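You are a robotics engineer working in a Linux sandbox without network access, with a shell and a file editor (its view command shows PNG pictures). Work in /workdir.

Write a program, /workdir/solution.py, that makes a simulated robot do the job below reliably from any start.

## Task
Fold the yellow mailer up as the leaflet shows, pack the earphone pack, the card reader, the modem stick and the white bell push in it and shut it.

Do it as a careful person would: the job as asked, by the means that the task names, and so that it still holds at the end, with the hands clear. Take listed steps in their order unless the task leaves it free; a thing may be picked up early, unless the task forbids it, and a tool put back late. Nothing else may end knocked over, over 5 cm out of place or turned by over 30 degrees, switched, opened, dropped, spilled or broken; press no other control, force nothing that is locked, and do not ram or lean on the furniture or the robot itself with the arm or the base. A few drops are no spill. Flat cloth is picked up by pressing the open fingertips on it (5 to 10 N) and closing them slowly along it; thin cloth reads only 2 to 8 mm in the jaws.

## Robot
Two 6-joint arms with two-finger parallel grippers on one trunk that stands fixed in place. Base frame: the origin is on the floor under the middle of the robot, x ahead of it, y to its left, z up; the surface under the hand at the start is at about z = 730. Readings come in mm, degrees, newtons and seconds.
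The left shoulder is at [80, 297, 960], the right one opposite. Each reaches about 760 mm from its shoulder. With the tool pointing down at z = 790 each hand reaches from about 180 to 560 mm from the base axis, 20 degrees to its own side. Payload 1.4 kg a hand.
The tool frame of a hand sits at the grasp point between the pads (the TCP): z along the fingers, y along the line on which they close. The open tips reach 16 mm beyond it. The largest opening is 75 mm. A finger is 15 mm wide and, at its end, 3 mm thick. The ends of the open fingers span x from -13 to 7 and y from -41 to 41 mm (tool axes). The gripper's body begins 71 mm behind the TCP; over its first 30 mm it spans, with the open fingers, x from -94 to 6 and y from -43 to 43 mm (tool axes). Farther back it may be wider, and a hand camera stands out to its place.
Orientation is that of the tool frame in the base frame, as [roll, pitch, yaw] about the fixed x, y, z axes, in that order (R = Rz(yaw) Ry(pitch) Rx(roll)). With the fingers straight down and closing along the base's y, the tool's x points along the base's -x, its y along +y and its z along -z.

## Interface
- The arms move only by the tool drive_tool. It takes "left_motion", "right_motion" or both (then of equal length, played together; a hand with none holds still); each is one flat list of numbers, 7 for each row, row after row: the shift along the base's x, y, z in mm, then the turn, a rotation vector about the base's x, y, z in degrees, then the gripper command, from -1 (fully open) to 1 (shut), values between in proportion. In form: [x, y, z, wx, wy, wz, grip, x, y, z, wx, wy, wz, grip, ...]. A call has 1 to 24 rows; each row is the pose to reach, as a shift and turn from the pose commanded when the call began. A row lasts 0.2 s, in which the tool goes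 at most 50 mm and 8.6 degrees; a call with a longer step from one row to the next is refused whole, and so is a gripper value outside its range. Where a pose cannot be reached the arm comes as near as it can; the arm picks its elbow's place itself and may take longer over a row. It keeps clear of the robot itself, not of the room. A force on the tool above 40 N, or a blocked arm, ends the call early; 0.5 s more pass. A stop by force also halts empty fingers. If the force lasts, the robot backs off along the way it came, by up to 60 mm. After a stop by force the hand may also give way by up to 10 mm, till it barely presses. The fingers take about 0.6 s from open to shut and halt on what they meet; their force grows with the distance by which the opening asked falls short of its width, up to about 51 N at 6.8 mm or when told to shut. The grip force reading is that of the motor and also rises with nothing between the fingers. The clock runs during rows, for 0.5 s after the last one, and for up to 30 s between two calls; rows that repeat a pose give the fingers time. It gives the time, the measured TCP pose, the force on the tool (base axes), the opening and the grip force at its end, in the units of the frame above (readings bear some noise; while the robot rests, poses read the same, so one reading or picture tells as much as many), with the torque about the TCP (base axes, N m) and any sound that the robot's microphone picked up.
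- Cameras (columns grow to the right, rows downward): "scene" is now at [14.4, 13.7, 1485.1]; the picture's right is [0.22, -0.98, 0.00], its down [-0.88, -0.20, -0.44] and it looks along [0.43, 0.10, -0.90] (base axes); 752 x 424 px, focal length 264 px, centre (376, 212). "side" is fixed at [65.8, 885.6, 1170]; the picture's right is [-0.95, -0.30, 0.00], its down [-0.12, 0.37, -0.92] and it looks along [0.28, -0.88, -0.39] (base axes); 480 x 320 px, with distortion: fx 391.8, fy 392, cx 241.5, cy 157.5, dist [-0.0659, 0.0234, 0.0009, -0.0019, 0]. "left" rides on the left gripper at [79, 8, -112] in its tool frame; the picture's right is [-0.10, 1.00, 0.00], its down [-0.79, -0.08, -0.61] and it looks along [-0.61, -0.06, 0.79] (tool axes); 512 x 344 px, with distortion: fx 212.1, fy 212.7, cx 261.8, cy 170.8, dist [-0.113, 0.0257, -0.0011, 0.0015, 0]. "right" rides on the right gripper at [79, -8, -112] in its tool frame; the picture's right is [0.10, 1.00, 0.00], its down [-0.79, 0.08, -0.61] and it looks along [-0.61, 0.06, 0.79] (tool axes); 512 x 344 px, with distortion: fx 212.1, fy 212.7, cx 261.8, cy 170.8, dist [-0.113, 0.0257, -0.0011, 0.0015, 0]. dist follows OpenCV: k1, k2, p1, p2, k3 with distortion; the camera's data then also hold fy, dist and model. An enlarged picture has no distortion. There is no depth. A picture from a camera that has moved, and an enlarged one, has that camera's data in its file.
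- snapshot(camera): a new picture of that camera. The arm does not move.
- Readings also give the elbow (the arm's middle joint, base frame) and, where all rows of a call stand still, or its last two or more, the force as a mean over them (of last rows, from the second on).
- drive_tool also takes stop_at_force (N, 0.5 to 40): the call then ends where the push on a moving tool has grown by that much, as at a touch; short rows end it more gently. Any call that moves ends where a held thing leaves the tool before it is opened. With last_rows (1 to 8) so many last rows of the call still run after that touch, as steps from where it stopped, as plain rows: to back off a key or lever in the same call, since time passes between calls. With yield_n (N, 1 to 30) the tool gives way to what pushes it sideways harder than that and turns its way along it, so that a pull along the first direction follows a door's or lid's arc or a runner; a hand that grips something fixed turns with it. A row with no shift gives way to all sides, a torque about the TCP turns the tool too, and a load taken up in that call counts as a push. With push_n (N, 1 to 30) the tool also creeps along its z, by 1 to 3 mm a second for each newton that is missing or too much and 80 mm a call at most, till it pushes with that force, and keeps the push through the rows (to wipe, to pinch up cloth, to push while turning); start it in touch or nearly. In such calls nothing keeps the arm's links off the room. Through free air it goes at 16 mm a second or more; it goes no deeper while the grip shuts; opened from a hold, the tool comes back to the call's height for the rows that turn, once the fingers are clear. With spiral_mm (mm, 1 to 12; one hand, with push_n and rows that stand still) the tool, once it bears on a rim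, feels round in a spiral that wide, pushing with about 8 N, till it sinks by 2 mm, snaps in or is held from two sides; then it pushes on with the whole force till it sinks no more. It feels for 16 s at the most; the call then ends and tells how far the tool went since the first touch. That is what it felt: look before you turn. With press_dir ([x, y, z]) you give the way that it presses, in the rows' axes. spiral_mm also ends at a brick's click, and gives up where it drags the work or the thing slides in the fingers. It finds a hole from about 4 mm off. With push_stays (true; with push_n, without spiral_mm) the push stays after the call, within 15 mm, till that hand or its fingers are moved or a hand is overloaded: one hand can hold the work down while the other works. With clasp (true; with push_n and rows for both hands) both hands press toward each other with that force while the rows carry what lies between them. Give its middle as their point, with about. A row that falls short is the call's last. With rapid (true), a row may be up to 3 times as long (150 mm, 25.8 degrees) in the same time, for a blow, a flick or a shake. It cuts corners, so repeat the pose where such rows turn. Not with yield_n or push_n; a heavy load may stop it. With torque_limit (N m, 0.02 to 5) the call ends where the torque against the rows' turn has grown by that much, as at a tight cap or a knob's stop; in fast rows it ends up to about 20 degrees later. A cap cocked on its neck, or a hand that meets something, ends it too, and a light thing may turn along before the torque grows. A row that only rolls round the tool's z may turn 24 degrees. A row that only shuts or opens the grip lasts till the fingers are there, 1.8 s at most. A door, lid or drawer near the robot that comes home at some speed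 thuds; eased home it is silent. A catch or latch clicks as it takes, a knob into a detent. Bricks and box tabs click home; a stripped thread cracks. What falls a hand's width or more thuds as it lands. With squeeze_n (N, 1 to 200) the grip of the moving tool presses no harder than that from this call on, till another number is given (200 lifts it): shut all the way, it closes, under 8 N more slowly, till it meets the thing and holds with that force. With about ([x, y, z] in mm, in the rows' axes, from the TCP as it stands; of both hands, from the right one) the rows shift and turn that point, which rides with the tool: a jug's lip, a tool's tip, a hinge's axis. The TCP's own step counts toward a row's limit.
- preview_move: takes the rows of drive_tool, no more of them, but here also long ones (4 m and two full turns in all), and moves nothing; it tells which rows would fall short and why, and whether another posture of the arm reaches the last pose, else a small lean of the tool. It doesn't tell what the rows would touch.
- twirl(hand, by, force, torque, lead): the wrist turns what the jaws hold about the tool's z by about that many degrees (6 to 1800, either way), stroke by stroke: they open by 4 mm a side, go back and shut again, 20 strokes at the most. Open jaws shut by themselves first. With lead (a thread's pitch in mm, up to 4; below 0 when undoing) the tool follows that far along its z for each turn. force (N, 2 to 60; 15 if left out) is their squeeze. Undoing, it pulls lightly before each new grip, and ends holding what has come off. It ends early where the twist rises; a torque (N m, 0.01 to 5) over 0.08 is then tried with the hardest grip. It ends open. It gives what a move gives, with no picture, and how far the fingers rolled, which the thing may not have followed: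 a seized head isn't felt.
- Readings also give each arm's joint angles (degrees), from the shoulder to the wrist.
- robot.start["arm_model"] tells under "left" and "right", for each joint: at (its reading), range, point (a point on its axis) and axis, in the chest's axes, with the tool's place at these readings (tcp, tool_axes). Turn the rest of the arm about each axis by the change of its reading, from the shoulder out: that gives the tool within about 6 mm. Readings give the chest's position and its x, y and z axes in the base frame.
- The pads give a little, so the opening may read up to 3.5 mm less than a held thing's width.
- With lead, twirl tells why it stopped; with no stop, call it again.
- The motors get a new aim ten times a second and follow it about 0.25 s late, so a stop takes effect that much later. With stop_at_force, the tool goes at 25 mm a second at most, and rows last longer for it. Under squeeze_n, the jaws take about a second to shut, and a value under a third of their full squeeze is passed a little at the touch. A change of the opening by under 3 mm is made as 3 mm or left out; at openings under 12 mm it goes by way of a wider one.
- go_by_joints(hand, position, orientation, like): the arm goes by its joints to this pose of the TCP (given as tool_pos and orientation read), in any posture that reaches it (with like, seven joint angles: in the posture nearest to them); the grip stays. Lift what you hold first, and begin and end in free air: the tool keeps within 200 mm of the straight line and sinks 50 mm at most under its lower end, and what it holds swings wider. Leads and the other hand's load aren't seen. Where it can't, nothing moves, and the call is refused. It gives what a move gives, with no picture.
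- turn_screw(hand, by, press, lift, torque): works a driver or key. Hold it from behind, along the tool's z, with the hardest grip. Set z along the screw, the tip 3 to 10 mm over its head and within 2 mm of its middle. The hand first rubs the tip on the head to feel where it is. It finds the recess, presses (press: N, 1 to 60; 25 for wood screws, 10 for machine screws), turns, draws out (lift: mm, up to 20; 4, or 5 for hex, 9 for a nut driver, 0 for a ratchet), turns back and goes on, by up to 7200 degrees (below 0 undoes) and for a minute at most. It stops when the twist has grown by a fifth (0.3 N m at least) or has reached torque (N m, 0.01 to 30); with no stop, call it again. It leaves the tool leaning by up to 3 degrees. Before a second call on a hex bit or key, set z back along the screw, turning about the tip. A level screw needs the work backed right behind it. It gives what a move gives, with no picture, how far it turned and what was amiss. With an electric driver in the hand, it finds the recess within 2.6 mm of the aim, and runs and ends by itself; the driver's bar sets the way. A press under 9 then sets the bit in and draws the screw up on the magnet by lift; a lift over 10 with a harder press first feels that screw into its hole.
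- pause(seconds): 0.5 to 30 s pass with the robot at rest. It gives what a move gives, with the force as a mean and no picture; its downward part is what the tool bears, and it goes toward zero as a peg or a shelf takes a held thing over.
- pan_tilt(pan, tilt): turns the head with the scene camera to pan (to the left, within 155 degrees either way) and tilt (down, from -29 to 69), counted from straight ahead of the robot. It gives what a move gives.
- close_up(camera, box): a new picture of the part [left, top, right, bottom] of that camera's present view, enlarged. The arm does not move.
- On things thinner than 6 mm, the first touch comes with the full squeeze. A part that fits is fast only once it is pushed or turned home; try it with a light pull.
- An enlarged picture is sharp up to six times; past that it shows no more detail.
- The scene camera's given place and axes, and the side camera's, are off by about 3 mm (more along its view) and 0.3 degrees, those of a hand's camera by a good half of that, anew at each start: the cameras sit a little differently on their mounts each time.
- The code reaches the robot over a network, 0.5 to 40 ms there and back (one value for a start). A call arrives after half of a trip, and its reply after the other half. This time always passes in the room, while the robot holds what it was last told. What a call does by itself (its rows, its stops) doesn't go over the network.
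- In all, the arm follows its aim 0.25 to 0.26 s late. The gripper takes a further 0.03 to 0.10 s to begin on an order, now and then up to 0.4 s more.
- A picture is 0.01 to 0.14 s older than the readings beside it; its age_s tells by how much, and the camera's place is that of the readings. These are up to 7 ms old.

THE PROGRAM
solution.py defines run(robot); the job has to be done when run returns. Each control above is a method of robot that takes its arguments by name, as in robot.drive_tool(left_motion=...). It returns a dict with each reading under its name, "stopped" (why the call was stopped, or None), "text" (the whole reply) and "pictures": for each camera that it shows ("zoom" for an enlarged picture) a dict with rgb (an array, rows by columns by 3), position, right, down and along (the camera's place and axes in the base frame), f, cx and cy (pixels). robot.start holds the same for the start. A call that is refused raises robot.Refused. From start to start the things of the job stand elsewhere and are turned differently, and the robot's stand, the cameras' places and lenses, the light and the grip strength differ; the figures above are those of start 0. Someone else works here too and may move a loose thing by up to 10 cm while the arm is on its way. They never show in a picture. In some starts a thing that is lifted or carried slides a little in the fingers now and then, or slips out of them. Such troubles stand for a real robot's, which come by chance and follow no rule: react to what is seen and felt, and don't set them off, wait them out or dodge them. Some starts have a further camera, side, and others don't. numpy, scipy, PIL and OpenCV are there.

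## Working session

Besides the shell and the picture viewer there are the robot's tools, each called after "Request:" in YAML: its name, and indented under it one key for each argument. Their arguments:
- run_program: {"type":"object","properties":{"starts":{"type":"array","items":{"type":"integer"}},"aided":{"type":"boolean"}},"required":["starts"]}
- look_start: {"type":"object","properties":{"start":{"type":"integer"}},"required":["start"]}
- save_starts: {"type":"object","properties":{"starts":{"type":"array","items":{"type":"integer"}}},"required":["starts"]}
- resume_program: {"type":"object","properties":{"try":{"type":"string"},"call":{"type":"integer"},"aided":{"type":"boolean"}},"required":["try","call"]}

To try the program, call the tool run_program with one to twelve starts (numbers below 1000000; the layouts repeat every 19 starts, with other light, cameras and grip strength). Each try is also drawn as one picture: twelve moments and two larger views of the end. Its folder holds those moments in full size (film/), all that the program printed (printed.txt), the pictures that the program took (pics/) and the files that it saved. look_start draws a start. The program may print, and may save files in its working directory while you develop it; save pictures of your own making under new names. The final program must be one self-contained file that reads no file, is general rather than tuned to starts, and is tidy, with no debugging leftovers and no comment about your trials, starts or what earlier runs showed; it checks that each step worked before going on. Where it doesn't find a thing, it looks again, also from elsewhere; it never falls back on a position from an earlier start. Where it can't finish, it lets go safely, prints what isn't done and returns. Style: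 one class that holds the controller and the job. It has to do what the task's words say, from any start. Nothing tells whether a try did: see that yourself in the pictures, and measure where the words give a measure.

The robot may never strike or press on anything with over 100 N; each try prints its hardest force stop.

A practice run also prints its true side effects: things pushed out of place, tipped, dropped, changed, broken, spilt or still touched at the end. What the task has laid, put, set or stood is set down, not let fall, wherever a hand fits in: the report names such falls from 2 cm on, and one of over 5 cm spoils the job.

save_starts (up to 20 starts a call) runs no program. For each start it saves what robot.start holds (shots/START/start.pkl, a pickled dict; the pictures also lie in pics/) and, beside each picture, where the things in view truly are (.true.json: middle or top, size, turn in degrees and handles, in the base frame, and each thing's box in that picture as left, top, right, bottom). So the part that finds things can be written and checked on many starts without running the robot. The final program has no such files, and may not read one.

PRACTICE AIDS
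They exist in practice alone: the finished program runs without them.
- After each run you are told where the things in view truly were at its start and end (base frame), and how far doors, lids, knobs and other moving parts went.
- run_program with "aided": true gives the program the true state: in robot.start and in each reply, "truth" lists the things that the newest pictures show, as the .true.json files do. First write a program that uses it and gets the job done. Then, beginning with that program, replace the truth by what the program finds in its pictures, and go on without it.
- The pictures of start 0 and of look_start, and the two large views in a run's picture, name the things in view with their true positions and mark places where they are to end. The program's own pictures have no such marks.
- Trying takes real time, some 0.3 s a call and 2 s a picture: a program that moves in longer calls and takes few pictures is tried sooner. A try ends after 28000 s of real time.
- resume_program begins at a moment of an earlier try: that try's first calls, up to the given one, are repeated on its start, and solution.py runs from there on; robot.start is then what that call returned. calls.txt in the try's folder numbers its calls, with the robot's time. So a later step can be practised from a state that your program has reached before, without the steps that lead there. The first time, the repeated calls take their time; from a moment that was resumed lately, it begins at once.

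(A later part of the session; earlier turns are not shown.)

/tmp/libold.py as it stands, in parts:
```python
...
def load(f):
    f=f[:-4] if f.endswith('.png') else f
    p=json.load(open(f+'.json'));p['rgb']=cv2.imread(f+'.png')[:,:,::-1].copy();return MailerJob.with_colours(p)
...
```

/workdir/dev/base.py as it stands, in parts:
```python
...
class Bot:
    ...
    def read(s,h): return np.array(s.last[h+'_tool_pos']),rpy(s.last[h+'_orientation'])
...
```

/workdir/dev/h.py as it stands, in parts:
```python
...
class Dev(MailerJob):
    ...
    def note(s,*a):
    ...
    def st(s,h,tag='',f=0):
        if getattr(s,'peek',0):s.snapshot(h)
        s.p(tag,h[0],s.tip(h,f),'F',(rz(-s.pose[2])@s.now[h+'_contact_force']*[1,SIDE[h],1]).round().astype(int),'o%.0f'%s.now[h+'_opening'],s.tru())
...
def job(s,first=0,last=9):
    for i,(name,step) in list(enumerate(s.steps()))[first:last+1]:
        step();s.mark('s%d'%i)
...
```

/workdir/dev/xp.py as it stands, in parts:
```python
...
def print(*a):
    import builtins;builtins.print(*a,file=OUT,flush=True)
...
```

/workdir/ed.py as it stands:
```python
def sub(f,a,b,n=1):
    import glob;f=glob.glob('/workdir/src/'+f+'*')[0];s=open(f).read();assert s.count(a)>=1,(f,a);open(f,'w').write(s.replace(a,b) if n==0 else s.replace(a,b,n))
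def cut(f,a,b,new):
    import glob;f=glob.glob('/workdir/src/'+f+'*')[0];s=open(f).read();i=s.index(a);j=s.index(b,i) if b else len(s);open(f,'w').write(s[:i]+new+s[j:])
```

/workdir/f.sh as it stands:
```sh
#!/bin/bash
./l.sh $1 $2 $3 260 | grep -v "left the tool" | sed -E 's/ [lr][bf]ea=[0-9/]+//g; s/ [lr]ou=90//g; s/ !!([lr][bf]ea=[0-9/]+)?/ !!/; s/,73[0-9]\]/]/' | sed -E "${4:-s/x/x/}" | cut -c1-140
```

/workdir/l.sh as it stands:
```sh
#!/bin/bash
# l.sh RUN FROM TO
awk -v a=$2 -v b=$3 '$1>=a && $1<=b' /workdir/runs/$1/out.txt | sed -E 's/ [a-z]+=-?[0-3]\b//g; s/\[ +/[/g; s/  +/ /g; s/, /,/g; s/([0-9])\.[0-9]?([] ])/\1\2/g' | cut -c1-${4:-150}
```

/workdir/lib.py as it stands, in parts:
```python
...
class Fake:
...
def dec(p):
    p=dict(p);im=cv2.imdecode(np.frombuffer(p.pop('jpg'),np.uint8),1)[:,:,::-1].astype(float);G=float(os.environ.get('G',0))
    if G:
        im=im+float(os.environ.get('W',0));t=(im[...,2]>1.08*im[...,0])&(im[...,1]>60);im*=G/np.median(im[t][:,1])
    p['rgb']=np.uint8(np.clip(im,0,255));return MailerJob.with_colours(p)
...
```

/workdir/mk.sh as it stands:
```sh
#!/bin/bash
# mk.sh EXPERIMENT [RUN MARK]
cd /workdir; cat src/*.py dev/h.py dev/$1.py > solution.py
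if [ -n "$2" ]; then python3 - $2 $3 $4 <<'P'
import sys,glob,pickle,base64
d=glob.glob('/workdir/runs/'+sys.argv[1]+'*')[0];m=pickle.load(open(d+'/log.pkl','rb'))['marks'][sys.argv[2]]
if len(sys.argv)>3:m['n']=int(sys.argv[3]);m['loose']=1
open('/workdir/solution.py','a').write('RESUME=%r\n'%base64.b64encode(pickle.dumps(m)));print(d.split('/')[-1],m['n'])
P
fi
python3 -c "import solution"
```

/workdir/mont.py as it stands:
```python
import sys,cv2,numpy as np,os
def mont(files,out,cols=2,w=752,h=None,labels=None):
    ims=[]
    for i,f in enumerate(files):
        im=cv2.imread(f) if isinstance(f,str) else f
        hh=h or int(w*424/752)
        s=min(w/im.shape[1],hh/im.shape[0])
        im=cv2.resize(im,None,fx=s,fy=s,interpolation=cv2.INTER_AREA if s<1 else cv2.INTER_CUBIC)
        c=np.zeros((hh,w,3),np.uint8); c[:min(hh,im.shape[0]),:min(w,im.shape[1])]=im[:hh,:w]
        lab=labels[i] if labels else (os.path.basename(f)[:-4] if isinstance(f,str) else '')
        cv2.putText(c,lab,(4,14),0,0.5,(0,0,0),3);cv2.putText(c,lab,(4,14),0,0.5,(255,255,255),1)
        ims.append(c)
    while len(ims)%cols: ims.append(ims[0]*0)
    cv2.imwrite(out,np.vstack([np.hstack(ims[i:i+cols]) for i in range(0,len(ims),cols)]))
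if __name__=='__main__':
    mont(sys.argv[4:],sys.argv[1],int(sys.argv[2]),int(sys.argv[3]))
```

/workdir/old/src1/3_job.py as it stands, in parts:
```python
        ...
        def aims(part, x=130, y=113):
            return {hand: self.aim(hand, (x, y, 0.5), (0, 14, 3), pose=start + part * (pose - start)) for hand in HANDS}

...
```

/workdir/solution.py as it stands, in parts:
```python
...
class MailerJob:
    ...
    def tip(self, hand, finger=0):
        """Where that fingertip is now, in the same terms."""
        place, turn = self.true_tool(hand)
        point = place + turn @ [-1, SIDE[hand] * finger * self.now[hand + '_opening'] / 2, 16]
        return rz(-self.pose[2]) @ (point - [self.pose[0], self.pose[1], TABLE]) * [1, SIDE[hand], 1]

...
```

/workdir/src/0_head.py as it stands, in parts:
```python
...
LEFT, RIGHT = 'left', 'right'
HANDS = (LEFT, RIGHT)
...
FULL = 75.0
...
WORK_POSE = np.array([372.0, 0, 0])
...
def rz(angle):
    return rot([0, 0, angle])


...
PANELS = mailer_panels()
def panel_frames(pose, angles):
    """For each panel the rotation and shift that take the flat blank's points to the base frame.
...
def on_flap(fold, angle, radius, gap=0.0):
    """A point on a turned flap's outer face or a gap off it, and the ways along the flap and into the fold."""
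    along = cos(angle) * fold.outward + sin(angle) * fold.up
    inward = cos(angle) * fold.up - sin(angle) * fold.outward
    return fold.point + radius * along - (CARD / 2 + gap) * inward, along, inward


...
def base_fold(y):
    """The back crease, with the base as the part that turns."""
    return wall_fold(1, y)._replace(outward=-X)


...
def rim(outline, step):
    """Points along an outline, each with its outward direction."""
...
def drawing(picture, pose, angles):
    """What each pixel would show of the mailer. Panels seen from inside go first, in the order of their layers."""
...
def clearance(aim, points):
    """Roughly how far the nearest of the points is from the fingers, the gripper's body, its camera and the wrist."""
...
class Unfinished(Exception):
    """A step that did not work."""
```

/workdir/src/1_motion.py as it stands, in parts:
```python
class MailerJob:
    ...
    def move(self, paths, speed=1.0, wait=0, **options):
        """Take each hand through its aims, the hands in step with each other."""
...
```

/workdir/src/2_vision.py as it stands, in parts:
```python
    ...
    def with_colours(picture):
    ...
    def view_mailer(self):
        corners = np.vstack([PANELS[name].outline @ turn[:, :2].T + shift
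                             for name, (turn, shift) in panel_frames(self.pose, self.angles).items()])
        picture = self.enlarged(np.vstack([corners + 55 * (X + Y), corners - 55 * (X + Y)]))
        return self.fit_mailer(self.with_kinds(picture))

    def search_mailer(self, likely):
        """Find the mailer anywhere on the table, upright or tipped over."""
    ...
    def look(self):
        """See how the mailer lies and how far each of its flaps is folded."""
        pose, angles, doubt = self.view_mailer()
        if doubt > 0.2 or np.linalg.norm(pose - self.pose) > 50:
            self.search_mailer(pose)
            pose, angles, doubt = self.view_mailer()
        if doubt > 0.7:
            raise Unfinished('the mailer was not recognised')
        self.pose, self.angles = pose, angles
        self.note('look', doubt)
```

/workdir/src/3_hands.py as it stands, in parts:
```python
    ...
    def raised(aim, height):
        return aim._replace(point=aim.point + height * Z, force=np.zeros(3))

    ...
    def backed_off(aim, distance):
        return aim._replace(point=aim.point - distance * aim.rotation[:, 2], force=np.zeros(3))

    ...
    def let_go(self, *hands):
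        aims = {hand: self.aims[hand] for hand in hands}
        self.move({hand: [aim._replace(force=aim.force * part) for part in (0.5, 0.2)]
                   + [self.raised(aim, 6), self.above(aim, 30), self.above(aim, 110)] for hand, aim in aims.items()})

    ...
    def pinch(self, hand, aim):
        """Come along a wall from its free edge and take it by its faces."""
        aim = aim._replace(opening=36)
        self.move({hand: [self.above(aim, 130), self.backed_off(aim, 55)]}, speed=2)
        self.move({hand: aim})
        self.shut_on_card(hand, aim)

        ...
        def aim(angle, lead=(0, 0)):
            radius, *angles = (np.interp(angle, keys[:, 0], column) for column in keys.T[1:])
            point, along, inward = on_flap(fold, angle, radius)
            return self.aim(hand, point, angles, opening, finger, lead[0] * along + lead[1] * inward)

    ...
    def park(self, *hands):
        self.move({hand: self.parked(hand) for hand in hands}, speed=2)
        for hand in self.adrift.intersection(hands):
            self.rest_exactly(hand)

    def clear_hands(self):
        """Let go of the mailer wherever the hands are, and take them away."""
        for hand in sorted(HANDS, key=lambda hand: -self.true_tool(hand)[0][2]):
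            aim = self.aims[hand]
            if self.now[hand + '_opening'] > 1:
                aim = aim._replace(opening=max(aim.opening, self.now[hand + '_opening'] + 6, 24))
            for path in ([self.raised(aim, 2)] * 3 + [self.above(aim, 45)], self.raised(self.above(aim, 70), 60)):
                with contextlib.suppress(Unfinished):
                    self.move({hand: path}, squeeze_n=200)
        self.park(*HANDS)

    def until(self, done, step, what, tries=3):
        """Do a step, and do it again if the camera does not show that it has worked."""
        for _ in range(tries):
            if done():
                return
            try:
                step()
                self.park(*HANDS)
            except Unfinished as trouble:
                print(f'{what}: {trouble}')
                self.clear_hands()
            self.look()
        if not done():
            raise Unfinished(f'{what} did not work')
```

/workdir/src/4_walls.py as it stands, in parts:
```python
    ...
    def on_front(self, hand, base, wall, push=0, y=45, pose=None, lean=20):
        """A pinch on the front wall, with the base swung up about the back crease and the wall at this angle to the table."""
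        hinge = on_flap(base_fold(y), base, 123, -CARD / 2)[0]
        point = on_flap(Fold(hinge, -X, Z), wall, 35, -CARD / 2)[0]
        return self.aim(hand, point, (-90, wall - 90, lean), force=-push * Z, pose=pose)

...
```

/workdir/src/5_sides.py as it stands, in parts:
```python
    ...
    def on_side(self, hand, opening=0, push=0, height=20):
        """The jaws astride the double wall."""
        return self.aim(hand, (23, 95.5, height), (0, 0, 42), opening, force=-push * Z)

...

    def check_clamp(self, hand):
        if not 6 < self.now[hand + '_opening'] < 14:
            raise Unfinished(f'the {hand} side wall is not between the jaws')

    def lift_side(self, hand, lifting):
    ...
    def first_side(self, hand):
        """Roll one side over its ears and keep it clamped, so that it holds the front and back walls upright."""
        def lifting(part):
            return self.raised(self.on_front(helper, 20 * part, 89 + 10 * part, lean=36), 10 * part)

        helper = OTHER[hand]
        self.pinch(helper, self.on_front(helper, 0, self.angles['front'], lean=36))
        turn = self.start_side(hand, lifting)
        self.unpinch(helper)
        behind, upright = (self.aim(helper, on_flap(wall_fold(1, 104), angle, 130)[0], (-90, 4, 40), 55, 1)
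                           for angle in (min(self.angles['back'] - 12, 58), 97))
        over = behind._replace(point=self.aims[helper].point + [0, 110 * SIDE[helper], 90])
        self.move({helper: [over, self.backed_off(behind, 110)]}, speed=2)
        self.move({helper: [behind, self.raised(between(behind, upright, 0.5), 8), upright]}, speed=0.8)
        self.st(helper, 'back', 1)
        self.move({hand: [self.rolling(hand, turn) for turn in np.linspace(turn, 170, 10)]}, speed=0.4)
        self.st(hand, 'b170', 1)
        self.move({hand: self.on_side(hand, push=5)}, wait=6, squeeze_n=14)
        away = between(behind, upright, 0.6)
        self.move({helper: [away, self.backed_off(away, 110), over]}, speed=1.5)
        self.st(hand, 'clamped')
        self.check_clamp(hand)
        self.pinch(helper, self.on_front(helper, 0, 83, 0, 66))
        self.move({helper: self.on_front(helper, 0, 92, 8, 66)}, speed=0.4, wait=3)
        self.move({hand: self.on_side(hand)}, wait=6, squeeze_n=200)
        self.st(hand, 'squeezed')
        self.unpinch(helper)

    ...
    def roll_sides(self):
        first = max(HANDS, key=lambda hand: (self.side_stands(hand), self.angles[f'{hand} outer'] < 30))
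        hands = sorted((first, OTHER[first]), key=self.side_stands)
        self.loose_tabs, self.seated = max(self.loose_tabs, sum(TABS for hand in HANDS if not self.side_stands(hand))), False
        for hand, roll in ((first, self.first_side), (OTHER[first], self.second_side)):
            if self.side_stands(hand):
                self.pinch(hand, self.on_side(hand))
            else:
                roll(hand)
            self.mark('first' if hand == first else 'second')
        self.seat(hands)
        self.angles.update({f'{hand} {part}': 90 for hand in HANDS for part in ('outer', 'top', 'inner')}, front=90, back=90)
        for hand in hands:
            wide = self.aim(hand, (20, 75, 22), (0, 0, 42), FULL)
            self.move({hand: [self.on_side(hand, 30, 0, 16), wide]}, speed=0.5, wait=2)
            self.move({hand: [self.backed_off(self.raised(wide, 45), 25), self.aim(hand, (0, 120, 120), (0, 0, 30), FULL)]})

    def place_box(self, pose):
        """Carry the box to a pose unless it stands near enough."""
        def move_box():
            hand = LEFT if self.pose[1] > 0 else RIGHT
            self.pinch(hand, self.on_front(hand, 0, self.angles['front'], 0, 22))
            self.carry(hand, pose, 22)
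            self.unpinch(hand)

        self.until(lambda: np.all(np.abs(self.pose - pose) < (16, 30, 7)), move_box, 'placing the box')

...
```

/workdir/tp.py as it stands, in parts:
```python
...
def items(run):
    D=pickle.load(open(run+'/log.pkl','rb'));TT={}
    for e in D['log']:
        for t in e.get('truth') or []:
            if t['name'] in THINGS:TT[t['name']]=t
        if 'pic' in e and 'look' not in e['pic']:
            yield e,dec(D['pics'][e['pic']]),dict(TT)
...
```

```bash
cd /workdir && python3 - <<'P'
import pickle,numpy as np,glob
R=pickle.load(open('td.pkl','rb'))
M={}
for d in {r[0] for r in R}:
    M[d]={k:v['n'] for k,v in pickle.load(open('runs/'+d+'/log.pkl','rb'))['marks'].items()}
for a,b in (('s0','s1'),('s1','s2'),('s2','s3'),('s3','s4'),('s4','s5'),('s5','s6')):
    G=[r for r in R if M[r[0]].get(a,1e9)<r[1]<=M[r[0]].get(b,-1) and not(r[0]=='091_start303' and r[1]>312)]
    if G:print(b,len(G),np.percentile([r[2] for r in G],[50,90,100]).round(3),max(G,key=lambda r:r[2])[:2])
P
```

```text
s1 27 [0.036 0.04  0.043] ('086_start71', 68)
s2 84 [0.035 0.039 0.044] ('086_start62', 112)
s3 28 [0.038 0.042 0.046] ('086_start64', 366)
s4 13 [0.034 0.036 0.037] ('086_start204', 305)
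s5 62 [0.106 0.185 0.192] ('086_start64', 568)
s6 44 [0.196 0.249 0.256] ('086_start68', 577)
```

```bash
cd /workdir && python3 - <<'P'
import glob,cv2,numpy as np
v=[]
for f in glob.glob('shots/*/pics/000_scene.png')+glob.glob('runs/0[89]*/pics/000_scene.png'):
    im=cv2.imread(f)[:,:,::-1].astype(float);t=(im[...,2]>1.08*im[...,0])&(im[...,1]>60);v.append((np.median(im[t][:,1]),f))
v.sort();print(len(v),v[:3],v[-5:])
P
for G in 85 190; do G=$G python3 td.py 086_start200 086_start204 | head -2 | cut -c1-100;  python3 - <<'P'
import pickle
print([round(float(r[2]),2) for r in pickle.load(open('/workdir/td.pkl','rb'))])
P
done
```

```text
133 [(np.float64(85.0), 'runs/090_start302/pics/000_scene.png'), (np.float64(87.0), 'shots/16/pics/000_scene.png'), (np.float64(90.0), 'runs/090_start301/pics/000_scene.png')] [(np.float64(159.0), 'shots/107/pics/000_scene.png'), (np.float64(161.0), 'shots/127/pics/000_scene.png'), (np.float64(176.0), 'runs/088_start54/pics/000_scene.png'), (np.float64(176.0), 'shots/54/pics/000_scene.png'), (np.float64(177.0), 'runs/082_start210/pics/000_scene.png')]
37
2 [0.042, 0.194, 0.243, 0.244] [('086_start204', 492, np.float64(0.244)), ('086_start200', 509, np.f
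[0.04, 0.04, 0.04, 0.04, 0.03, 0.04, 0.04, 0.04, 0.03, 0.03, 0.03, 0.07, 0.1, 0.14, 0.18, 0.19, 0.2, 0.24, 0.06, 0.04, 0.04, 0.04, 0.03, 0.03, 0.04, 0.04, 0.04, 0.03, 0.03, 0.07, 0.1, 0.14, 0.18, 0.19, 0.2, 0.24, 0.06]
37
2 [0.043, 0.202, 0.249, 0.252] [('086_start200', 509, np.float64(0.252)), ('086_start204', 492, np.f
[0.04, 0.04, 0.04, 0.04, 0.03, 0.04, 0.04, 0.05, 0.04, 0.04, 0.04, 0.07, 0.11, 0.15, 0.19, 0.2, 0.21, 0.25, 0.06, 0.04, 0.04, 0.04, 0.03, 0.03, 0.04, 0.03, 0.04, 0.04, 0.03, 0.07, 0.11, 0.14, 0.19, 0.2, 0.21, 0.24, 0.06]
```

```bash
cd /workdir && python3 - <<'P'
from ed import *
cut('2','        """See how the mailer lies and how far each',None,'''        """See how the mailer lies and how far each of its flaps is folded. Each thing in it hides a part of it."""
        usual = 0.12 + 0.06 * len(self.laid_in)
        pose, angles, doubt = self.view_mailer()
        if doubt > usual:
            self.search_mailer(pose)
            pose, angles, doubt = self.view_mailer()
        if doubt > usual + 0.25:
            raise Unfinished('the mailer was not recognised')
        self.pose, self.angles = pose, angles
        self.note('look', doubt)
''')
P
./f.sh 091_start303 293 330 | cut -c1-200; python3 - <<'P'
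exec(open('/workdir/lib.py').read())
P=pickle.load(open('/workdir/runs/091_start303/log.pkl','rb'));L=[e for e in P['log'] if 'look' in e.get('pic','') and e['n'] in(318,319)]
m=list(P['marks'].values())[0]
s=MailerJob(Fake());s.ignored=cv2.imdecode(np.frombuffer(m['ign'],np.uint8),0);s.scene=s.with_colours({**m['scene'],'rgb':np.zeros((424,752,3),np.uint8)});s.scene_error=m['scene_error']
import time
e=L[0];s.pose=e['pose'];s.angles={'tipped':0}|e['angles'];print(s.pose,s.angles)
pic=dec(P['pics'][L[1]['pic']]);s.enlarged=lambda pts:pic;s.note=lambda *a:print(a)
t=time.time();s.look();print(time.time()-t,s.pose,s.angles)
print([ (t['name'],t.get('now'),t.get('centre'),t.get('yaw'),t.get('tilt')) for t in e['truth'] if t['name']=='yellow mailer' or 'now' in t])
lab=drawing(pic,s.pose,s.angles);im=pic['rgb'].copy();im[lab==3]=(255,0,255);cv2.imwrite('/workdir/v/a.png',np.vstack([pic['rgb'],im])[:,:,::-1])
P
```

```text
293 look [0 -3 0] M[378,1],0,t0 
293 == s3 t=403 M[378,1],0,t0
297 lifted r [-47 44 89] F [-2 0 1] o2 M[379,3,759],0,t26 ba=58 fr=73
301 down r [-64 46 34] F [0 3 17] o2 M[380,-3],-1,t0 fr=89 lin=6 lou=13 lto=7
302 miss 3 l [13 124 109 ] F [1 3 4] o60 M[380,-3],-1,t0 fr=89 lin=7 lou=71 lto=8
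303 miss 3 l [15 61 93] F [-2 4 -2] o62 M[380,-3],-1,t0 fr=89 lin=15 lto=41
303 b54 l [15 61 93] F [-2 4 -2] o62 M[380,-3],-1,t0 fr=89 lin=15 lto=41
308 back r [54 106 132] F [9 0 0] o55 M[369,-8],-7,t2 ba=85 lin=12 lto=46
310 b170 l [15 94 20] F [-3 -2 12] o21 M[370,-6],-7,t0 ba=86 fr=84 lin=86 lto=80
312 clamped l [16 86 21] F [-1 -1 7] o17 M[371,-6],-6,t0 ba=83 fr=83 lin=94 lou=89 lto=76
312 rolling the side walls: the left side wall is not between the jaws
318 look [91 4 56] M[322,70,789],-6,t68 fr=82 lin=56 lou=52 lto=47 !!fr=39/82 lin=92/56/52 lto=88/47
319 look [92 7 57] M[322,70,789],-6,t68 fr=82 lin=56 lou=52 lto=47 !!fr=36/82 lin=92/56/52 lto=88/47
320 STOP None ["row 10 (row 10: the arm would meet the robot's body; short by 23 mm and 0 degrees)"]
320 placing the box: left hand out of reach,approached as far as the arm can in row 10 (row 10: the arm would meet the robot's body; short b
328 look [100 24 57] M[349,-55,784],3,t59 fr=83 lin=56 lou=51 lto=47 !!fr=33/83 lin=92/56/51 lto=88/47
329 look [106 2 76] M[349,-55,784],3,t59 fr=83 lin=56 lou=51 lto=47 !!fr=21/83 lin=92/56/51 lto=88/47
[376.4  -3.4   0. ] {'tipped': 0, 'front': 71.5, 'back': 55.65, 'lid': 4.3999999999999995, 'flap': 0.0, 'left front ear': 94.0, 'left back ear': 89.5, 'left wing': 0.0, 'left outer': 51, 'left top': 40, 'left inner': 60, 'right front ear': 96.5, 'right back ear': 96, 'right wing': 0.0, 'right outer': 0.0, 'right top': 0.0, 'right inner': 0.0}
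('look', np.float64(0.11215609844536101))
5.679239511489868 [284.   72.   -6.8] {'tipped': 1, 'front': 83.5, 'back': 67.65, 'lid': -0.5, 'flap': 0.0, 'left front ear': 90, 'left back ear': 90, 'left wing': 0.0, 'left outer': 56.5, 'left top': 41, 'left inner': 63.5, 'right front ear': 89, 'right back ear': 96, 'right wing': 0.0, 'right outer': 0.0, 'right top': 0.0, 'right inner': 0.0}
[('yellow mailer', None, [322.0, 70.0, 789.0], -96.0, 68), ('yellow mailer left wall top', 46.9, [386.0, 200.0, 809.0], None, None), ('yellow mailer left outer wall', 52.0, [358.0, 184.0, 798.0], None, None), ('yellow mailer left front ear', 87.9, [349.0, 163.0, 837.0], None, None), ('yellow mailer left inner wall', 55.9, [398.0, 170.0, 815.0], None, None), ('yellow mailer right inner wall', 1.1, [303.0, -129.0, 790.0], None, None), ('yellow mailer left back ear', 87.3, [385.0, 159.0, 759.0], None, None), ('yellow mailer right wall top', 1.2, [305.0, -95.0, 789.0], None, None), ('yellow mailer front wall', 81.9, [326.0, 69.0, 862.0], None, None), ('yellow mailer left lid wing', 1.0, [480.0, 163.0, 732.0], None, None), ('yellow mailer right outer wall', 1.0, [308.0, -60.0, 789.0], None, None)]
```

View /workdir/v/a.png

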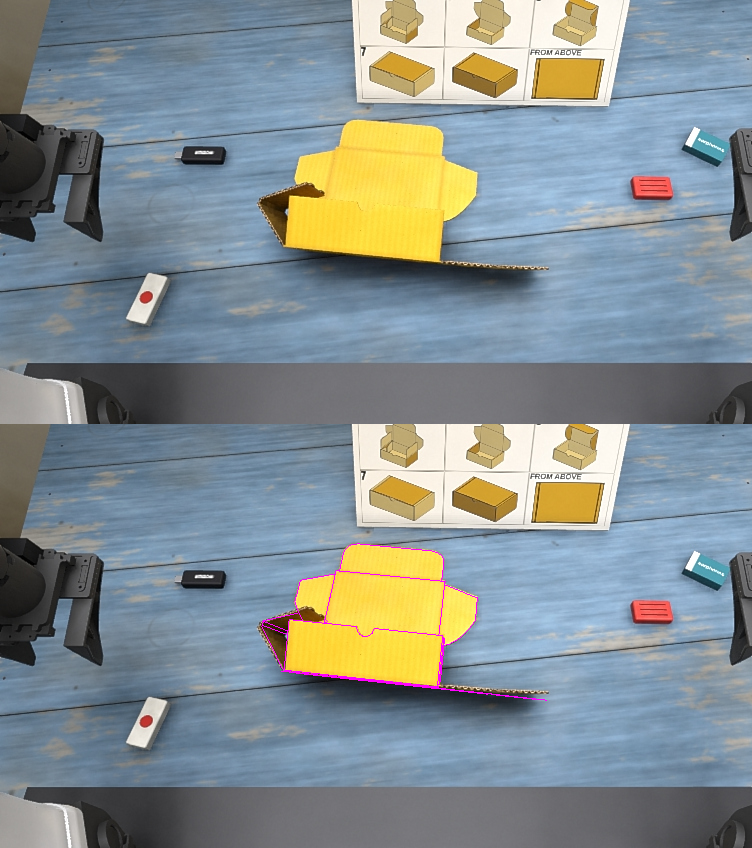

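```bash
cd /workdir && python3 - <<'P'
from ed import *
cut('3','    def until(self, done',None,'''    def tip_back(self):
        """Set a mailer that lies on its back upright by its front wall, and push it off the robot by its back wall."""
        hand, way = LEFT if self.pose[1] > 0 else RIGHT, max(WORK_POSE[0] - self.pose[0], 0)
        arc = [self.aim(hand, on_flap(base_fold(22), angle, 128)[0], (-90, 10, 20))
               for angle in np.linspace(self.angles['back'] + 45, 28, 6)]
        self.move({hand: self.raised(arc[0], 100)}, speed=2)
        self.move({hand: arc}, speed=0.5, wait=3)
        self.st(hand, 'tipped back')
        self.angles['tipped'] = 0
        self.move({hand: [self.aim(hand, (x, 0, 12), (-90, -20, 20)) for x in (20, 58 + way)]}, speed=0.5)
        self.st(hand, 'pushed')
        self.pose = self.pose + way * rz(self.pose[2])[:, 0]
        self.let_go(hand)

    def until(self, done, step, what, tries=3):
        """Do a step, and do it again if the camera does not show that it has worked."""
        for tried in itertools.count():
            if not self.angles['tipped'] and done():
                return
            if tried == tries:
                raise Unfinished(f'{what} did not work')
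            try:
                (self.tip_back if self.angles['tipped'] else step)()
                self.park(*HANDS)
            except Unfinished as trouble:
                print(f'{what}: {trouble}')
                self.clear_hands()
            self.look()
''')
P
cat > dev/e1.py <<'P'
def experiment(s):
    s.angles.update({'left outer':51,'left top':40,'left inner':60})
    s.look()
    job(s,4,4)
P
./mk.sh e1 091_start303 s3 317
```

```text
091_start303 317
```

Request:
resume_program:
  try: "091_start303"
  call: 317
  aided: true

```text
start 303: the program ran to its end; ended at 620 s after 98 calls; force stops 1, the hardest at 40 N; side effects: none; picture: runs/092_start303/film.png
truly, at the start (base frame, mm): yellow mailer middle [261.0, -26.0, 731.0], turned -103.0 degrees; earphone pack middle [531.0, -455.0, 738.0], turned -124.0 degrees; yellow mailer inside top [265.0, -26.0, 733.0], turned -103.0 degrees; card reader middle [540.0, -300.0, 738.0], turned 71.0 degrees; modem stick middle [444.0, 311.0, 738.0], turned 130.0 degrees; white bell push middle [278.0, 375.0, 739.0], turned -13.0 degrees; yellow mailer right back ear middle [323.0, -165.0, 731.0], turned to 0.0 degrees (shut 90.0, open 0.0); yellow mailer left inner wall middle [305.0, 169.0, 731.0], turned to 0.0 degrees (shut 90.0, open 0.0); yellow mailer left wall top middle [298.0, 135.0, 731.0], turned to 0.0 degrees (shut 90.0, open 0.0); yellow mailer left back ear middle [378.0, 73.0, 731.0], turned to 0.0 degrees (shut 90.0, open 0.0); yellow mailer left outer wall middle [290.0, 101.0, 731.0], turned to 0.0 degrees (shut 90.0, open 0.0); yellow mailer right lid wing middle [417.0, -175.0, 731.0], turned to 0.0 degrees (shut 90.0, open 0.0); yellow mailer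 right wall top middle [224.0, -186.0, 731.0], turned to 0.0 degrees (shut 90.0, open 0.0); yellow mailer right inner wall middle [216.0, -220.0, 731.0], turned to 0.0 degrees (shut 90.0, open 0.0); yellow mailer right outer wall middle [232.0, -152.0, 731.0], turned to 0.0 degrees (shut 90.0, open 0.0); yellow mailer left lid wing middle [466.0, 40.0, 731.0], turned to 0.0 degrees (shut 90.0, open 0.0)
truly, at the end (base frame, mm): yellow mailer middle [377.0, 2.0, 731.0], turned -89.0 degrees; earphone pack middle [531.0, -455.0, 738.0], turned -124.0 degrees; yellow mailer inside top [381.0, 2.0, 733.0], turned -89.0 degrees; card reader middle [455.0, -354.0, 738.0], turned 89.0 degrees; modem stick middle [516.0, 347.0, 738.0], turned 89.0 degrees; white bell push middle [278.0, 375.0, 739.0], turned -13.0 degrees; yellow mailer right lid wing middle [440.0, -107.0, 855.0], turned to 0.3 degrees (shut 90.0, open 0.0); yellow mailer left lid wing middle [437.0, 113.0, 855.0], turned to 1.0 degrees (shut 90.0, open 0.0); yellow mailer right wall top middle [378.0, -93.0, 795.0], turned to 89.1 degrees (shut 90.0, open 0.0); yellow mailer left wall top middle [376.0, 97.0, 795.0], turned to 89.1 degrees (shut 90.0, open 0.0); yellow mailer right front ear middle [344.0, -93.0, 762.0], turned to 89.5 degrees (shut 90.0, open 0.0); yellow mailer right outer wall middle [378.0, -96.0, 763.0], turned to 89.6 degrees (shut 90.0, open 0.0); yellow mailer left front ear middle [341.0, 97.0, 762.0], turned to 89.5 degrees (shut 90.0, open 0.0); yellow mailer left outer wall middle [376.0, 101.0, 763.0], turned to 89.6 degrees (shut 90.0, open 0.0); yellow mailer right inner wall middle [378.0, -89.0, 764.0], turned to 90.2 degrees (shut 90.0, open 0.0); yellow mailer left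 inner wall middle [376.0, 94.0, 764.0], turned to 90.3 degrees (shut 90.0, open 0.0)
truly, parts that move: yellow mailer right back ear turns from 90 (shut) to 0 (open) degrees: 0 at the start, -0.1 to 162.8 on the way, 89.5 at the end; yellow mailer left inner wall turns from 90 (shut) to 0 (open) degrees: 0 at the start, 0 to 109.4 on the way, 90.3 at the end; yellow mailer left wall top turns from 90 (shut) to 0 (open) degrees: 0 at the start, -0.2 to 90 on the way, 89.1 at the end; yellow mailer left back ear turns from 90 (shut) to 0 (open) degrees: 0 at the start, -0.1 to 150.7 on the way, 89.5 at the end; yellow mailer left outer wall turns from 90 (shut) to 0 (open) degrees: 0 at the start, 0 to 90.5 on the way, 89.6 at the end; yellow mailer right lid wing turns from 90 (shut) to 0 (open) degrees: 0 at the start, -0.1 to 2.6 on the way, 0.3 at the end; yellow mailer right wall top turns from 90 (shut) to 0 (open) degrees: 0 at the start, -0.2 to 90.4 on the way, 89.1 at the end; yellow mailer right inner wall turns from 90 (shut) to 0 (open) degrees: 0 at the start, 0 to 109.6 on the way, 90.2 at the end
```

```bash
cd /workdir && cut -c1-170 runs/092_start303/out.txt | head -70
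```

```text
322 look [-36   2   0]  TIPPED M[322, 70, 789],-6,t68 fr=82 lbea=87 lfea=88 lin=56 lou=52 lto=47 lwi=1 rin=1 rou=1 rto=1 !!fr=88/82 lin=65/56 lto=41/47
325 tipped back l [-55.   21.1  59.8] F [0 1 1] o0 M[281, 74, 731],-6,t0 ba=66 fr=80 lbea=87 lfea=88 lin=56 lou=52 lto=47 rbea=96 rfea=95
326 pushed l [143.3  -0.9  12.2] F [-5  2  3] o0 M[364, 70, 731],-15,t0 ba=65 fr=80 lbea=87 lfea=88 lin=56 lou=50 lto=47 rbea=96 rfea=95
329 look [ 0 -4  0]   M[365, 70, 731],-15,t0 fr=80 lbea=87 lfea=88 lin=56 lou=50 lto=47 lwi=1 rin=1 rto=1 rwi=1 !!lin=61/56 lto=41/47
334 carried l [-60.4  22.   31.4] F [1 1 2] o2 M[374, 3, 732],0,t0 ba=65 fr=90 lbea=87 lfea=88 lin=56 lou=50 lto=47 rbea=96 rfea=95
339 look [ 3 -4  0]   M[374, 3, 731],0,t0 lfea=88 lin=56 lou=50 lto=47 lwi=1 rfea=95 rin=1 rto=1 rwi=1 !!lin=68/56 lto=41/47
343 lifted l [-47.3  45.4  89.5] F [-7  1 -1] o3 M[381, 16, 756],0,t21 ba=69 fr=77 lbea=88 lfea=88 lin=56 lou=50 lto=47 rbea=95 rfea=95
347 down l [-60.  47.  41.] F [ 0  6 20] o3 M[381, 16, 732],0,t0 fr=89 lbea=88 lfea=88 lin=56 lou=50 lto=47 rfea=95 rin=5 rou=10 rto=6
348 miss 6 r [ 16.2 126.5 106.4] F [1 3 3] o60 M[382, 16, 732],0,t0 fr=89 lfea=88 lin=56 lou=50 lto=47 rbea=95 rfea=95 rin=7 rou=66 rto=8
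349 miss 2 r [13.9 60.3 93.5] F [-1  2  2] o62 M[382, 16, 731],0,t0 fr=89 lfea=88 lin=56 lou=50 lto=47 rbea=96 rfea=95 rin=13 rou=90 rto=38
349 b54 r [13.9 60.3 93.5] F [-1  2  2] o62 M[382, 16, 731],0,t0 fr=89 lfea=88 lin=56 lou=50 lto=47 rbea=96 rfea=95 rin=13 rou=90 rto=38
354 back l [ 50.1 104.6 130.5] F [8 0 0] o55 M[377, 21, 731],4,t0 lin=56 lto=47 lwi=1 li=2 rbea=96 rfea=95 rin=9 rou=90 rto=36
356 b170 r [14.2 92.4 15.6] F [-2 -4 10] o20 M[373, 12, 731],7,t0 ba=87 fr=83 lin=56 lto=47 lwi=1 rbea=92 rfea=91 rin=92 rou=90 rto=77
358 clamped r [16.9 88.6 14.4] F [-2  0 10] o9 M[383, 11, 732],3,t0 ba=83 fr=83 lfea=88 li=1 rbea=90 rfea=90 rin=110 rou=90 rto=70
360 STOP stopped in row 2 (left hand): the force on the tool passed its limit at 40 N (the rea []
360 rolling the side walls: stopped in row 2 (left hand): the force on the tool passed its limit at 40 N (the readings are from after the stop); the commanded pose is now
368 look [ 1 -3  0]   M[387, 8, 731],1,t0 lfea=93 lin=56 lou=52 lto=47 lwi=1 rfea=90 rin=109 rou=90 rto=69 !!lto=41/47 rto=88/69
373 carried l [-61.2  23.3  34.2] F [1 0 4] o2 M[374, 4, 732],0,t0 ba=90 fr=89 lbea=89 lfea=93 lin=56 lou=52 lto=47 rfea=90 rin=109 rto=69
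378 look [ 1 -3  0]   M[374, 4, 731],0,t0 lfea=93 lin=56 lou=52 lto=47 lwi=1 rfea=90 rin=109 rou=90 rto=69 !!lin=64/56 lto=41/47 rto=88/69
381 == first t=562 M[374, 5, 732],1,t0 ba=89 fr=88 lbea=89 rbea=90 rfea=90 rin=105 rou=90 rto=76
383 miss 7 l [10.1 43.1 55.2] F [-3  4  1] o55 M[374, 5, 732],1,t0 lbea=90 lfea=92 lin=60 lou=90 lto=52 rbea=90 rfea=90 rin=104 rou=90 rto=76
384 miss 15 l [ 7.1 51.7 36.2] F [-2  3  2] o52 M[374, 5, 731],1,t0 lbea=89 lfea=92 lin=72 lou=85 lto=62 rbea=90 rfea=90 rin=104 rou=90 rto=76
384 b113 l [ 7.1 51.7 36.2] F [-2  3  2] o52 M[374, 5, 731],1,t0 lbea=89 lfea=92 lin=72 lou=85 lto=62 rbea=90 rfea=90 rin=104 rou=90 rto=76
385 STOP stopped in row 11 (left hand): the held thing left the tool; the commanded pose is no []
386 b180 l [10.  89.3  9.3] F [ 0 -1  4] o11 M[376, 5, 732],0,t0 lbea=90 lfea=90 lin=109 lou=90 lto=69 rbea=90 rfea=90 rin=104 rou=90 rto=76
387 squeezed l [10.  95.5  8.8] F [-1 -1  5] o8 M[377, 5, 731],0,t0 lbea=90 lfea=90 lin=107 lou=90 lto=73 rbea=90 rfea=90 rin=104 rou=90 rto=76
387 == second t=576 M[377, 5, 731],0,t0 lbea=90 lfea=90 lin=107 lou=90 lto=73 rbea=90 rfea=90 rin=104 rou=90 rto=76
389 HEARD click, click
391 shut 8.9 l [18.  96.4  9.5] F [ 0  0 19] o9 M[377, 6, 732],0,t0 lbea=90 lfea=90 lin=98 lou=90 lto=82 rbea=90 rfea=90 rin=105 rou=90 rto=76
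393 seat 0 l [20.4 95.4 10.6] F [0 0 1] o9 M[377, 5, 732],0,t0 lbea=90 lfea=90 lin=91 lou=90 lto=90 rbea=90 rfea=90 rin=105 rou=90 rto=76
395 HEARD click, click
397 shut 8.9 r [16.8 92.3  7.1] F [-6  2 29] o9 M[377, 6, 732],0,t0 lbea=90 lfea=90 lin=91 lou=90 lto=90 rbea=90 rfea=90 rin=98 rou=90 rto=82
399 seat 0 r [22.4 93.7 12.3] F [-2  1  6] o9 M[378, 6, 732],0,t0 lbea=90 lfea=90 lin=91 lou=90 lto=90 rbea=90 rfea=90 rin=90 rou=90 rto=90
403 home l [19.  96.  10.7] F [-2  2 -1] o17 M[378, 6, 731],0,t0 lbea=90 lfea=90 lin=90 lou=90 lto=89 rbea=90 rfea=90 rin=90 rou=90 rto=90
407 home r [22.2 93.4 11.6] F [-3  0  8] o17 M[378, 6, 731],0,t0 lbea=90 lfea=90 lin=90 lou=90 lto=89 rbea=90 rfea=90 rin=90 rou=90 rto=90
415 look [ 0 -3  0]   M[377, 2, 731],1,t0 lfea=90 lin=90 lou=90 lto=89 lwi=1 rfea=90 rin=90 rou=90 rto=89 
415 == s4 t=620 M[377, 2, 731],1,t0 lfea=90 lin=90 lou=90 lto=89 lwi=1 rfea=90 rin=90 rou=90 rto=89
415 end t=620 real=345
```

```bash
cd /workdir && python3 - <<'P'
exec(open('/workdir/lib.py').read())
P=pickle.load(open('/workdir/runs/092_start303/log.pkl','rb'))
for e in P['log']:
    if e['n'] in(341,342,359,360,361) and e['kind']!='note':print(e['n'],e['pose'],[ (k[5:],v) for k,v in e['now'].items() if k.startswith('left') and k[5:9] in('tool','orie','cont','open')])
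s=MailerJob(Fake());s.pose=np.array([372.,0,0]);s.angles.update({'front':83,'back':83,'left outer':52,'left top':47,'left inner':56,'left front ear':90,'left back ear':90})
fr=panel_frames(s.pose,s.angles)
pts=np.vstack([rim(PANELS[p].outline,4)[:,:2]@fr[p][0][:,:2].T+fr[p][1] for p in('left outer','left top','left inner')])
for y in (66,45,30,22):
    print(y,[(lean,round(min(clearance(s.backed_off(s.on_front(LEFT,0,83,0,y,lean=lean)._replace(opening=36),d),pts) for d in range(0,56,5)))) for lean in(0,10,20,28,36)])
print(s.on_front(LEFT,0,83,0,66).rotation)
P
```

```text
341 [377.   -0.5   0. ] [('tool_pos', [309.9, 58.3, 778.5]), ('orientation', [167.6, 35.7, 83.8]), ('contact_force', [2.2, 0.5, 1.7]), ('opening', 36.0)]
342 [377.   -0.5   0. ] [('tool_pos', [316.1, 54.8, 782.4]), ('orientation', [166.2, 35.9, 83.3]), ('contact_force', [0.2, 1.8, 1.0]), ('opening', 2.6)]
359 [379.1   1.5   0. ] [('tool_pos', [302.5, 99.2, 830.3]), ('orientation', [174.6, 19.2, 89.6]), ('contact_force', [0.2, 2.4, 2.6]), ('opening', 35.5)]
360 [379.1   1.5   0. ] [('tool_pos', [311.4, 67.5, 803.4]), ('orientation', [173.4, 22.2, 88.1]), ('contact_force', [-1.0, -0.6, 1.2]), ('opening', 35.5)]
361 [379.1   1.5   0. ] [('tool_pos', [314.0, 85.5, 843.2]), ('orientation', [173.0, 21.8, 88.2]), ('contact_force', [-0.8, -1.2, -3.2]), ('opening', 41.5)]
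66 [(0, 8), (10, 0), (20, -8), (28, -8), (36, -8)]
45 [(0, 29), (10, 21), (20, 11), (28, 3), (36, -4)]
30 [(0, 44), (10, 35), (20, 25), (28, 17), (36, 7)]
22 [(0, 52), (10, 43), (20, 33), (28, 24), (36, 14)]
[[ 0.   1.   0.1]
 [ 0.9  0.  -0.3]
 [-0.3  0.1 -0.9]]
```

```bash
cd /workdir && python3 - <<'P'
from ed import *
sub('5','''    def check_clamp(self, hand):
        if not 6 < self.now[hand + '_opening'] < 14:
            raise Unfinished(f'the {hand} side wall is not between the jaws')
''','''    def check_clamp(self, hand, widest=14):
        if not 6 < self.now[hand + '_opening'] < widest:
            raise Unfinished(f'the {hand} side wall is not between the jaws')

    def leave_side(self, hand):
        """Open wide before rising, so that a wall that springs apart does not cling to the jaws."""
        wide = self.aim(hand, (20, 75, 22), (0, 0, 42), FULL)
        self.move({hand: [self.on_side(hand, 30, 0, 16), wide]}, speed=0.5, wait=2)
        self.move({hand: [self.backed_off(self.raised(wide, 45), 25), self.aim(hand, (0, 120, 120), (0, 0, 30), FULL)]})
''')
sub('5','''        self.check_clamp(hand)
        self.pinch(helper, self.on_front(helper, 0, 83, 0, 66))
        self.move({helper: self.on_front(helper, 0, 92, 8, 66)}, speed=0.4, wait=3)
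        self.move({hand: self.on_side(hand)}, wait=6, squeeze_n=200)
        self.st(hand, 'squeezed')
''','''        self.check_clamp(hand, 24)
        self.pinch(helper, self.on_front(helper, 0, 83))
        self.move({helper: self.on_front(helper, 0, 92, 8)}, speed=0.4, wait=3)
        self.move({hand: self.on_side(hand)}, wait=6, squeeze_n=200)
        self.st(hand, 'squeezed')
        self.check_clamp(hand)
''')
cut('5',"""            wide = self.aim(hand, (20, 75, 22), (0, 0, 42), FULL)
            self.move""","    def place_box","""            self.leave_side(hand)

""")
sub('3','''            aim = self.aims[hand]
            if self.now[hand + '_opening'] > 1:''','''            if 30 < self.angles[f'{hand} outer'] < 80 and np.linalg.norm(self.tip(hand) - (20, 95, 15)) < 35:
                with contextlib.suppress(Unfinished):
                    self.leave_side(hand)
            aim = self.aims[hand]
            if self.now[hand + '_opening'] > 1:''')
P
cat > dev/e1.py <<'P'
def experiment(s):
    st=s.st;bad=['b170','b170','b180']
    def st2(h,tag='',f=0):
        st(h,tag,f)
        if bad and tag==bad[0]:del bad[0];raise Unfinished('INJECTED')
    s.st=st2
    ls=s.leave_side
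    def ls2(h): ls(h);st(h,'left side')
    s.leave_side=ls2
    s.mute=('ear','wing')
    job(s,4,4)
P
./mk.sh e1 091_start303 s3
```

```text
091_start303 293
```

Request:
resume_program:
  try: "091_start303"
  call: 293
  aided: true

```text
start 303: the program ran to its end; ended at 635 s after 129 calls; force stops 0; side effects: none; picture: runs/093_start303/film.png
truly, at the start (base frame, mm): yellow mailer middle [261.0, -26.0, 731.0], turned -103.0 degrees; earphone pack middle [531.0, -455.0, 738.0], turned -124.0 degrees; yellow mailer inside top [265.0, -26.0, 733.0], turned -103.0 degrees; card reader middle [540.0, -300.0, 738.0], turned 71.0 degrees; modem stick middle [444.0, 311.0, 738.0], turned 130.0 degrees; white bell push middle [278.0, 375.0, 739.0], turned -13.0 degrees; yellow mailer right back ear middle [323.0, -165.0, 731.0], turned to 0.0 degrees (shut 90.0, open 0.0); yellow mailer left inner wall middle [305.0, 169.0, 731.0], turned to 0.0 degrees (shut 90.0, open 0.0); yellow mailer left wall top middle [298.0, 135.0, 731.0], turned to 0.0 degrees (shut 90.0, open 0.0); yellow mailer left back ear middle [378.0, 73.0, 731.0], turned to 0.0 degrees (shut 90.0, open 0.0); yellow mailer left outer wall middle [290.0, 101.0, 731.0], turned to 0.0 degrees (shut 90.0, open 0.0); yellow mailer right lid wing middle [417.0, -175.0, 731.0], turned to 0.0 degrees (shut 90.0, open 0.0); yellow mailer right wall top middle [224.0, -186.0, 731.0], turned to 0.0 degrees (shut 90.0, open 0.0); yellow mailer right inner wall middle [216.0, -220.0, 731.0], turned to 0.0 degrees (shut 90.0, open 0.0); yellow mailer right outer wall middle [232.0, -152.0, 731.0], turned to 0.0 degrees (shut 90.0, open 0.0); yellow mailer left lid wing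 middle [466.0, 40.0, 731.0], turned to 0.0 degrees (shut 90.0, open 0.0)
truly, at the end (base frame, mm): yellow mailer middle [387.0, -40.0, 731.0], turned -95.0 degrees; earphone pack middle [531.0, -455.0, 738.0], turned -124.0 degrees; yellow mailer inside top [391.0, -40.0, 733.0], turned -95.0 degrees; card reader middle [455.0, -354.0, 738.0], turned 89.0 degrees; modem stick middle [516.0, 347.0, 738.0], turned 89.0 degrees; white bell push middle [278.0, 375.0, 739.0], turned -13.0 degrees; yellow mailer right wall top middle [373.0, -185.0, 777.0], turned to 43.0 degrees (shut 90.0, open 0.0); yellow mailer right inner wall middle [375.0, -163.0, 802.0], turned to 51.9 degrees (shut 90.0, open 0.0); yellow mailer right outer wall middle [376.0, -161.0, 753.0], turned to 41.9 degrees (shut 90.0, open 0.0); yellow mailer right lid wing middle [466.0, -158.0, 852.0], turned to 1.4 degrees (shut 90.0, open 0.0); yellow mailer right front ear middle [339.0, -128.0, 765.0], turned to 95.3 degrees (shut 90.0, open 0.0); yellow mailer right back ear middle [421.0, -136.0, 768.0], turned to 95.8 degrees (shut 90.0, open 0.0); yellow mailer left wall top middle [399.0, 96.0, 785.0], turned to 44.8 degrees (shut 90.0, open 0.0); yellow mailer left inner wall middle [397.0, 66.0, 797.0], turned to 65.8 degrees (shut 90.0, open 0.0); yellow mailer left outer wall middle [398.0, 77.0, 757.0], turned to 52.1 degrees (shut 90.0, open 0.0); yellow mailer left front ear middle [357.0, 58.0, 765.0], turned to 89.4 degrees (shut 90.0, open 0.0)
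truly, parts that move: yellow mailer right back ear turns from 90 (shut) to 0 (open) degrees: 0 at the start, -0.1 to 162.8 on the way, 95.8 at the end; yellow mailer left inner wall turns from 90 (shut) to 0 (open) degrees: 0 at the start, 0 to 115.3 on the way, 65.8 at the end; yellow mailer left wall top turns from 90 (shut) to 0 (open) degrees: 0 at the start, -0.2 to 88.2 on the way, 44.8 at the end; yellow mailer left back ear turns from 90 (shut) to 0 (open) degrees: 0 at the start, -0.1 to 150.7 on the way, 86.3 at the end; yellow mailer left outer wall turns from 90 (shut) to 0 (open) degrees: 0 at the start, 0 to 90.6 on the way, 52.1 at the end; yellow mailer right lid wing turns from 90 (shut) to 0 (open) degrees: 0 at the start, -0.1 to 3.9 on the way, 1.4 at the end; yellow mailer right wall top turns from 90 (shut) to 0 (open) degrees: 0 at the start, -0.2 to 79.5 on the way, 43 at the end; yellow mailer right inner wall turns from 90 (shut) to 0 (open) degrees: 0 at the start, 0 to 94.4 on the way, 51.9 at the end
```

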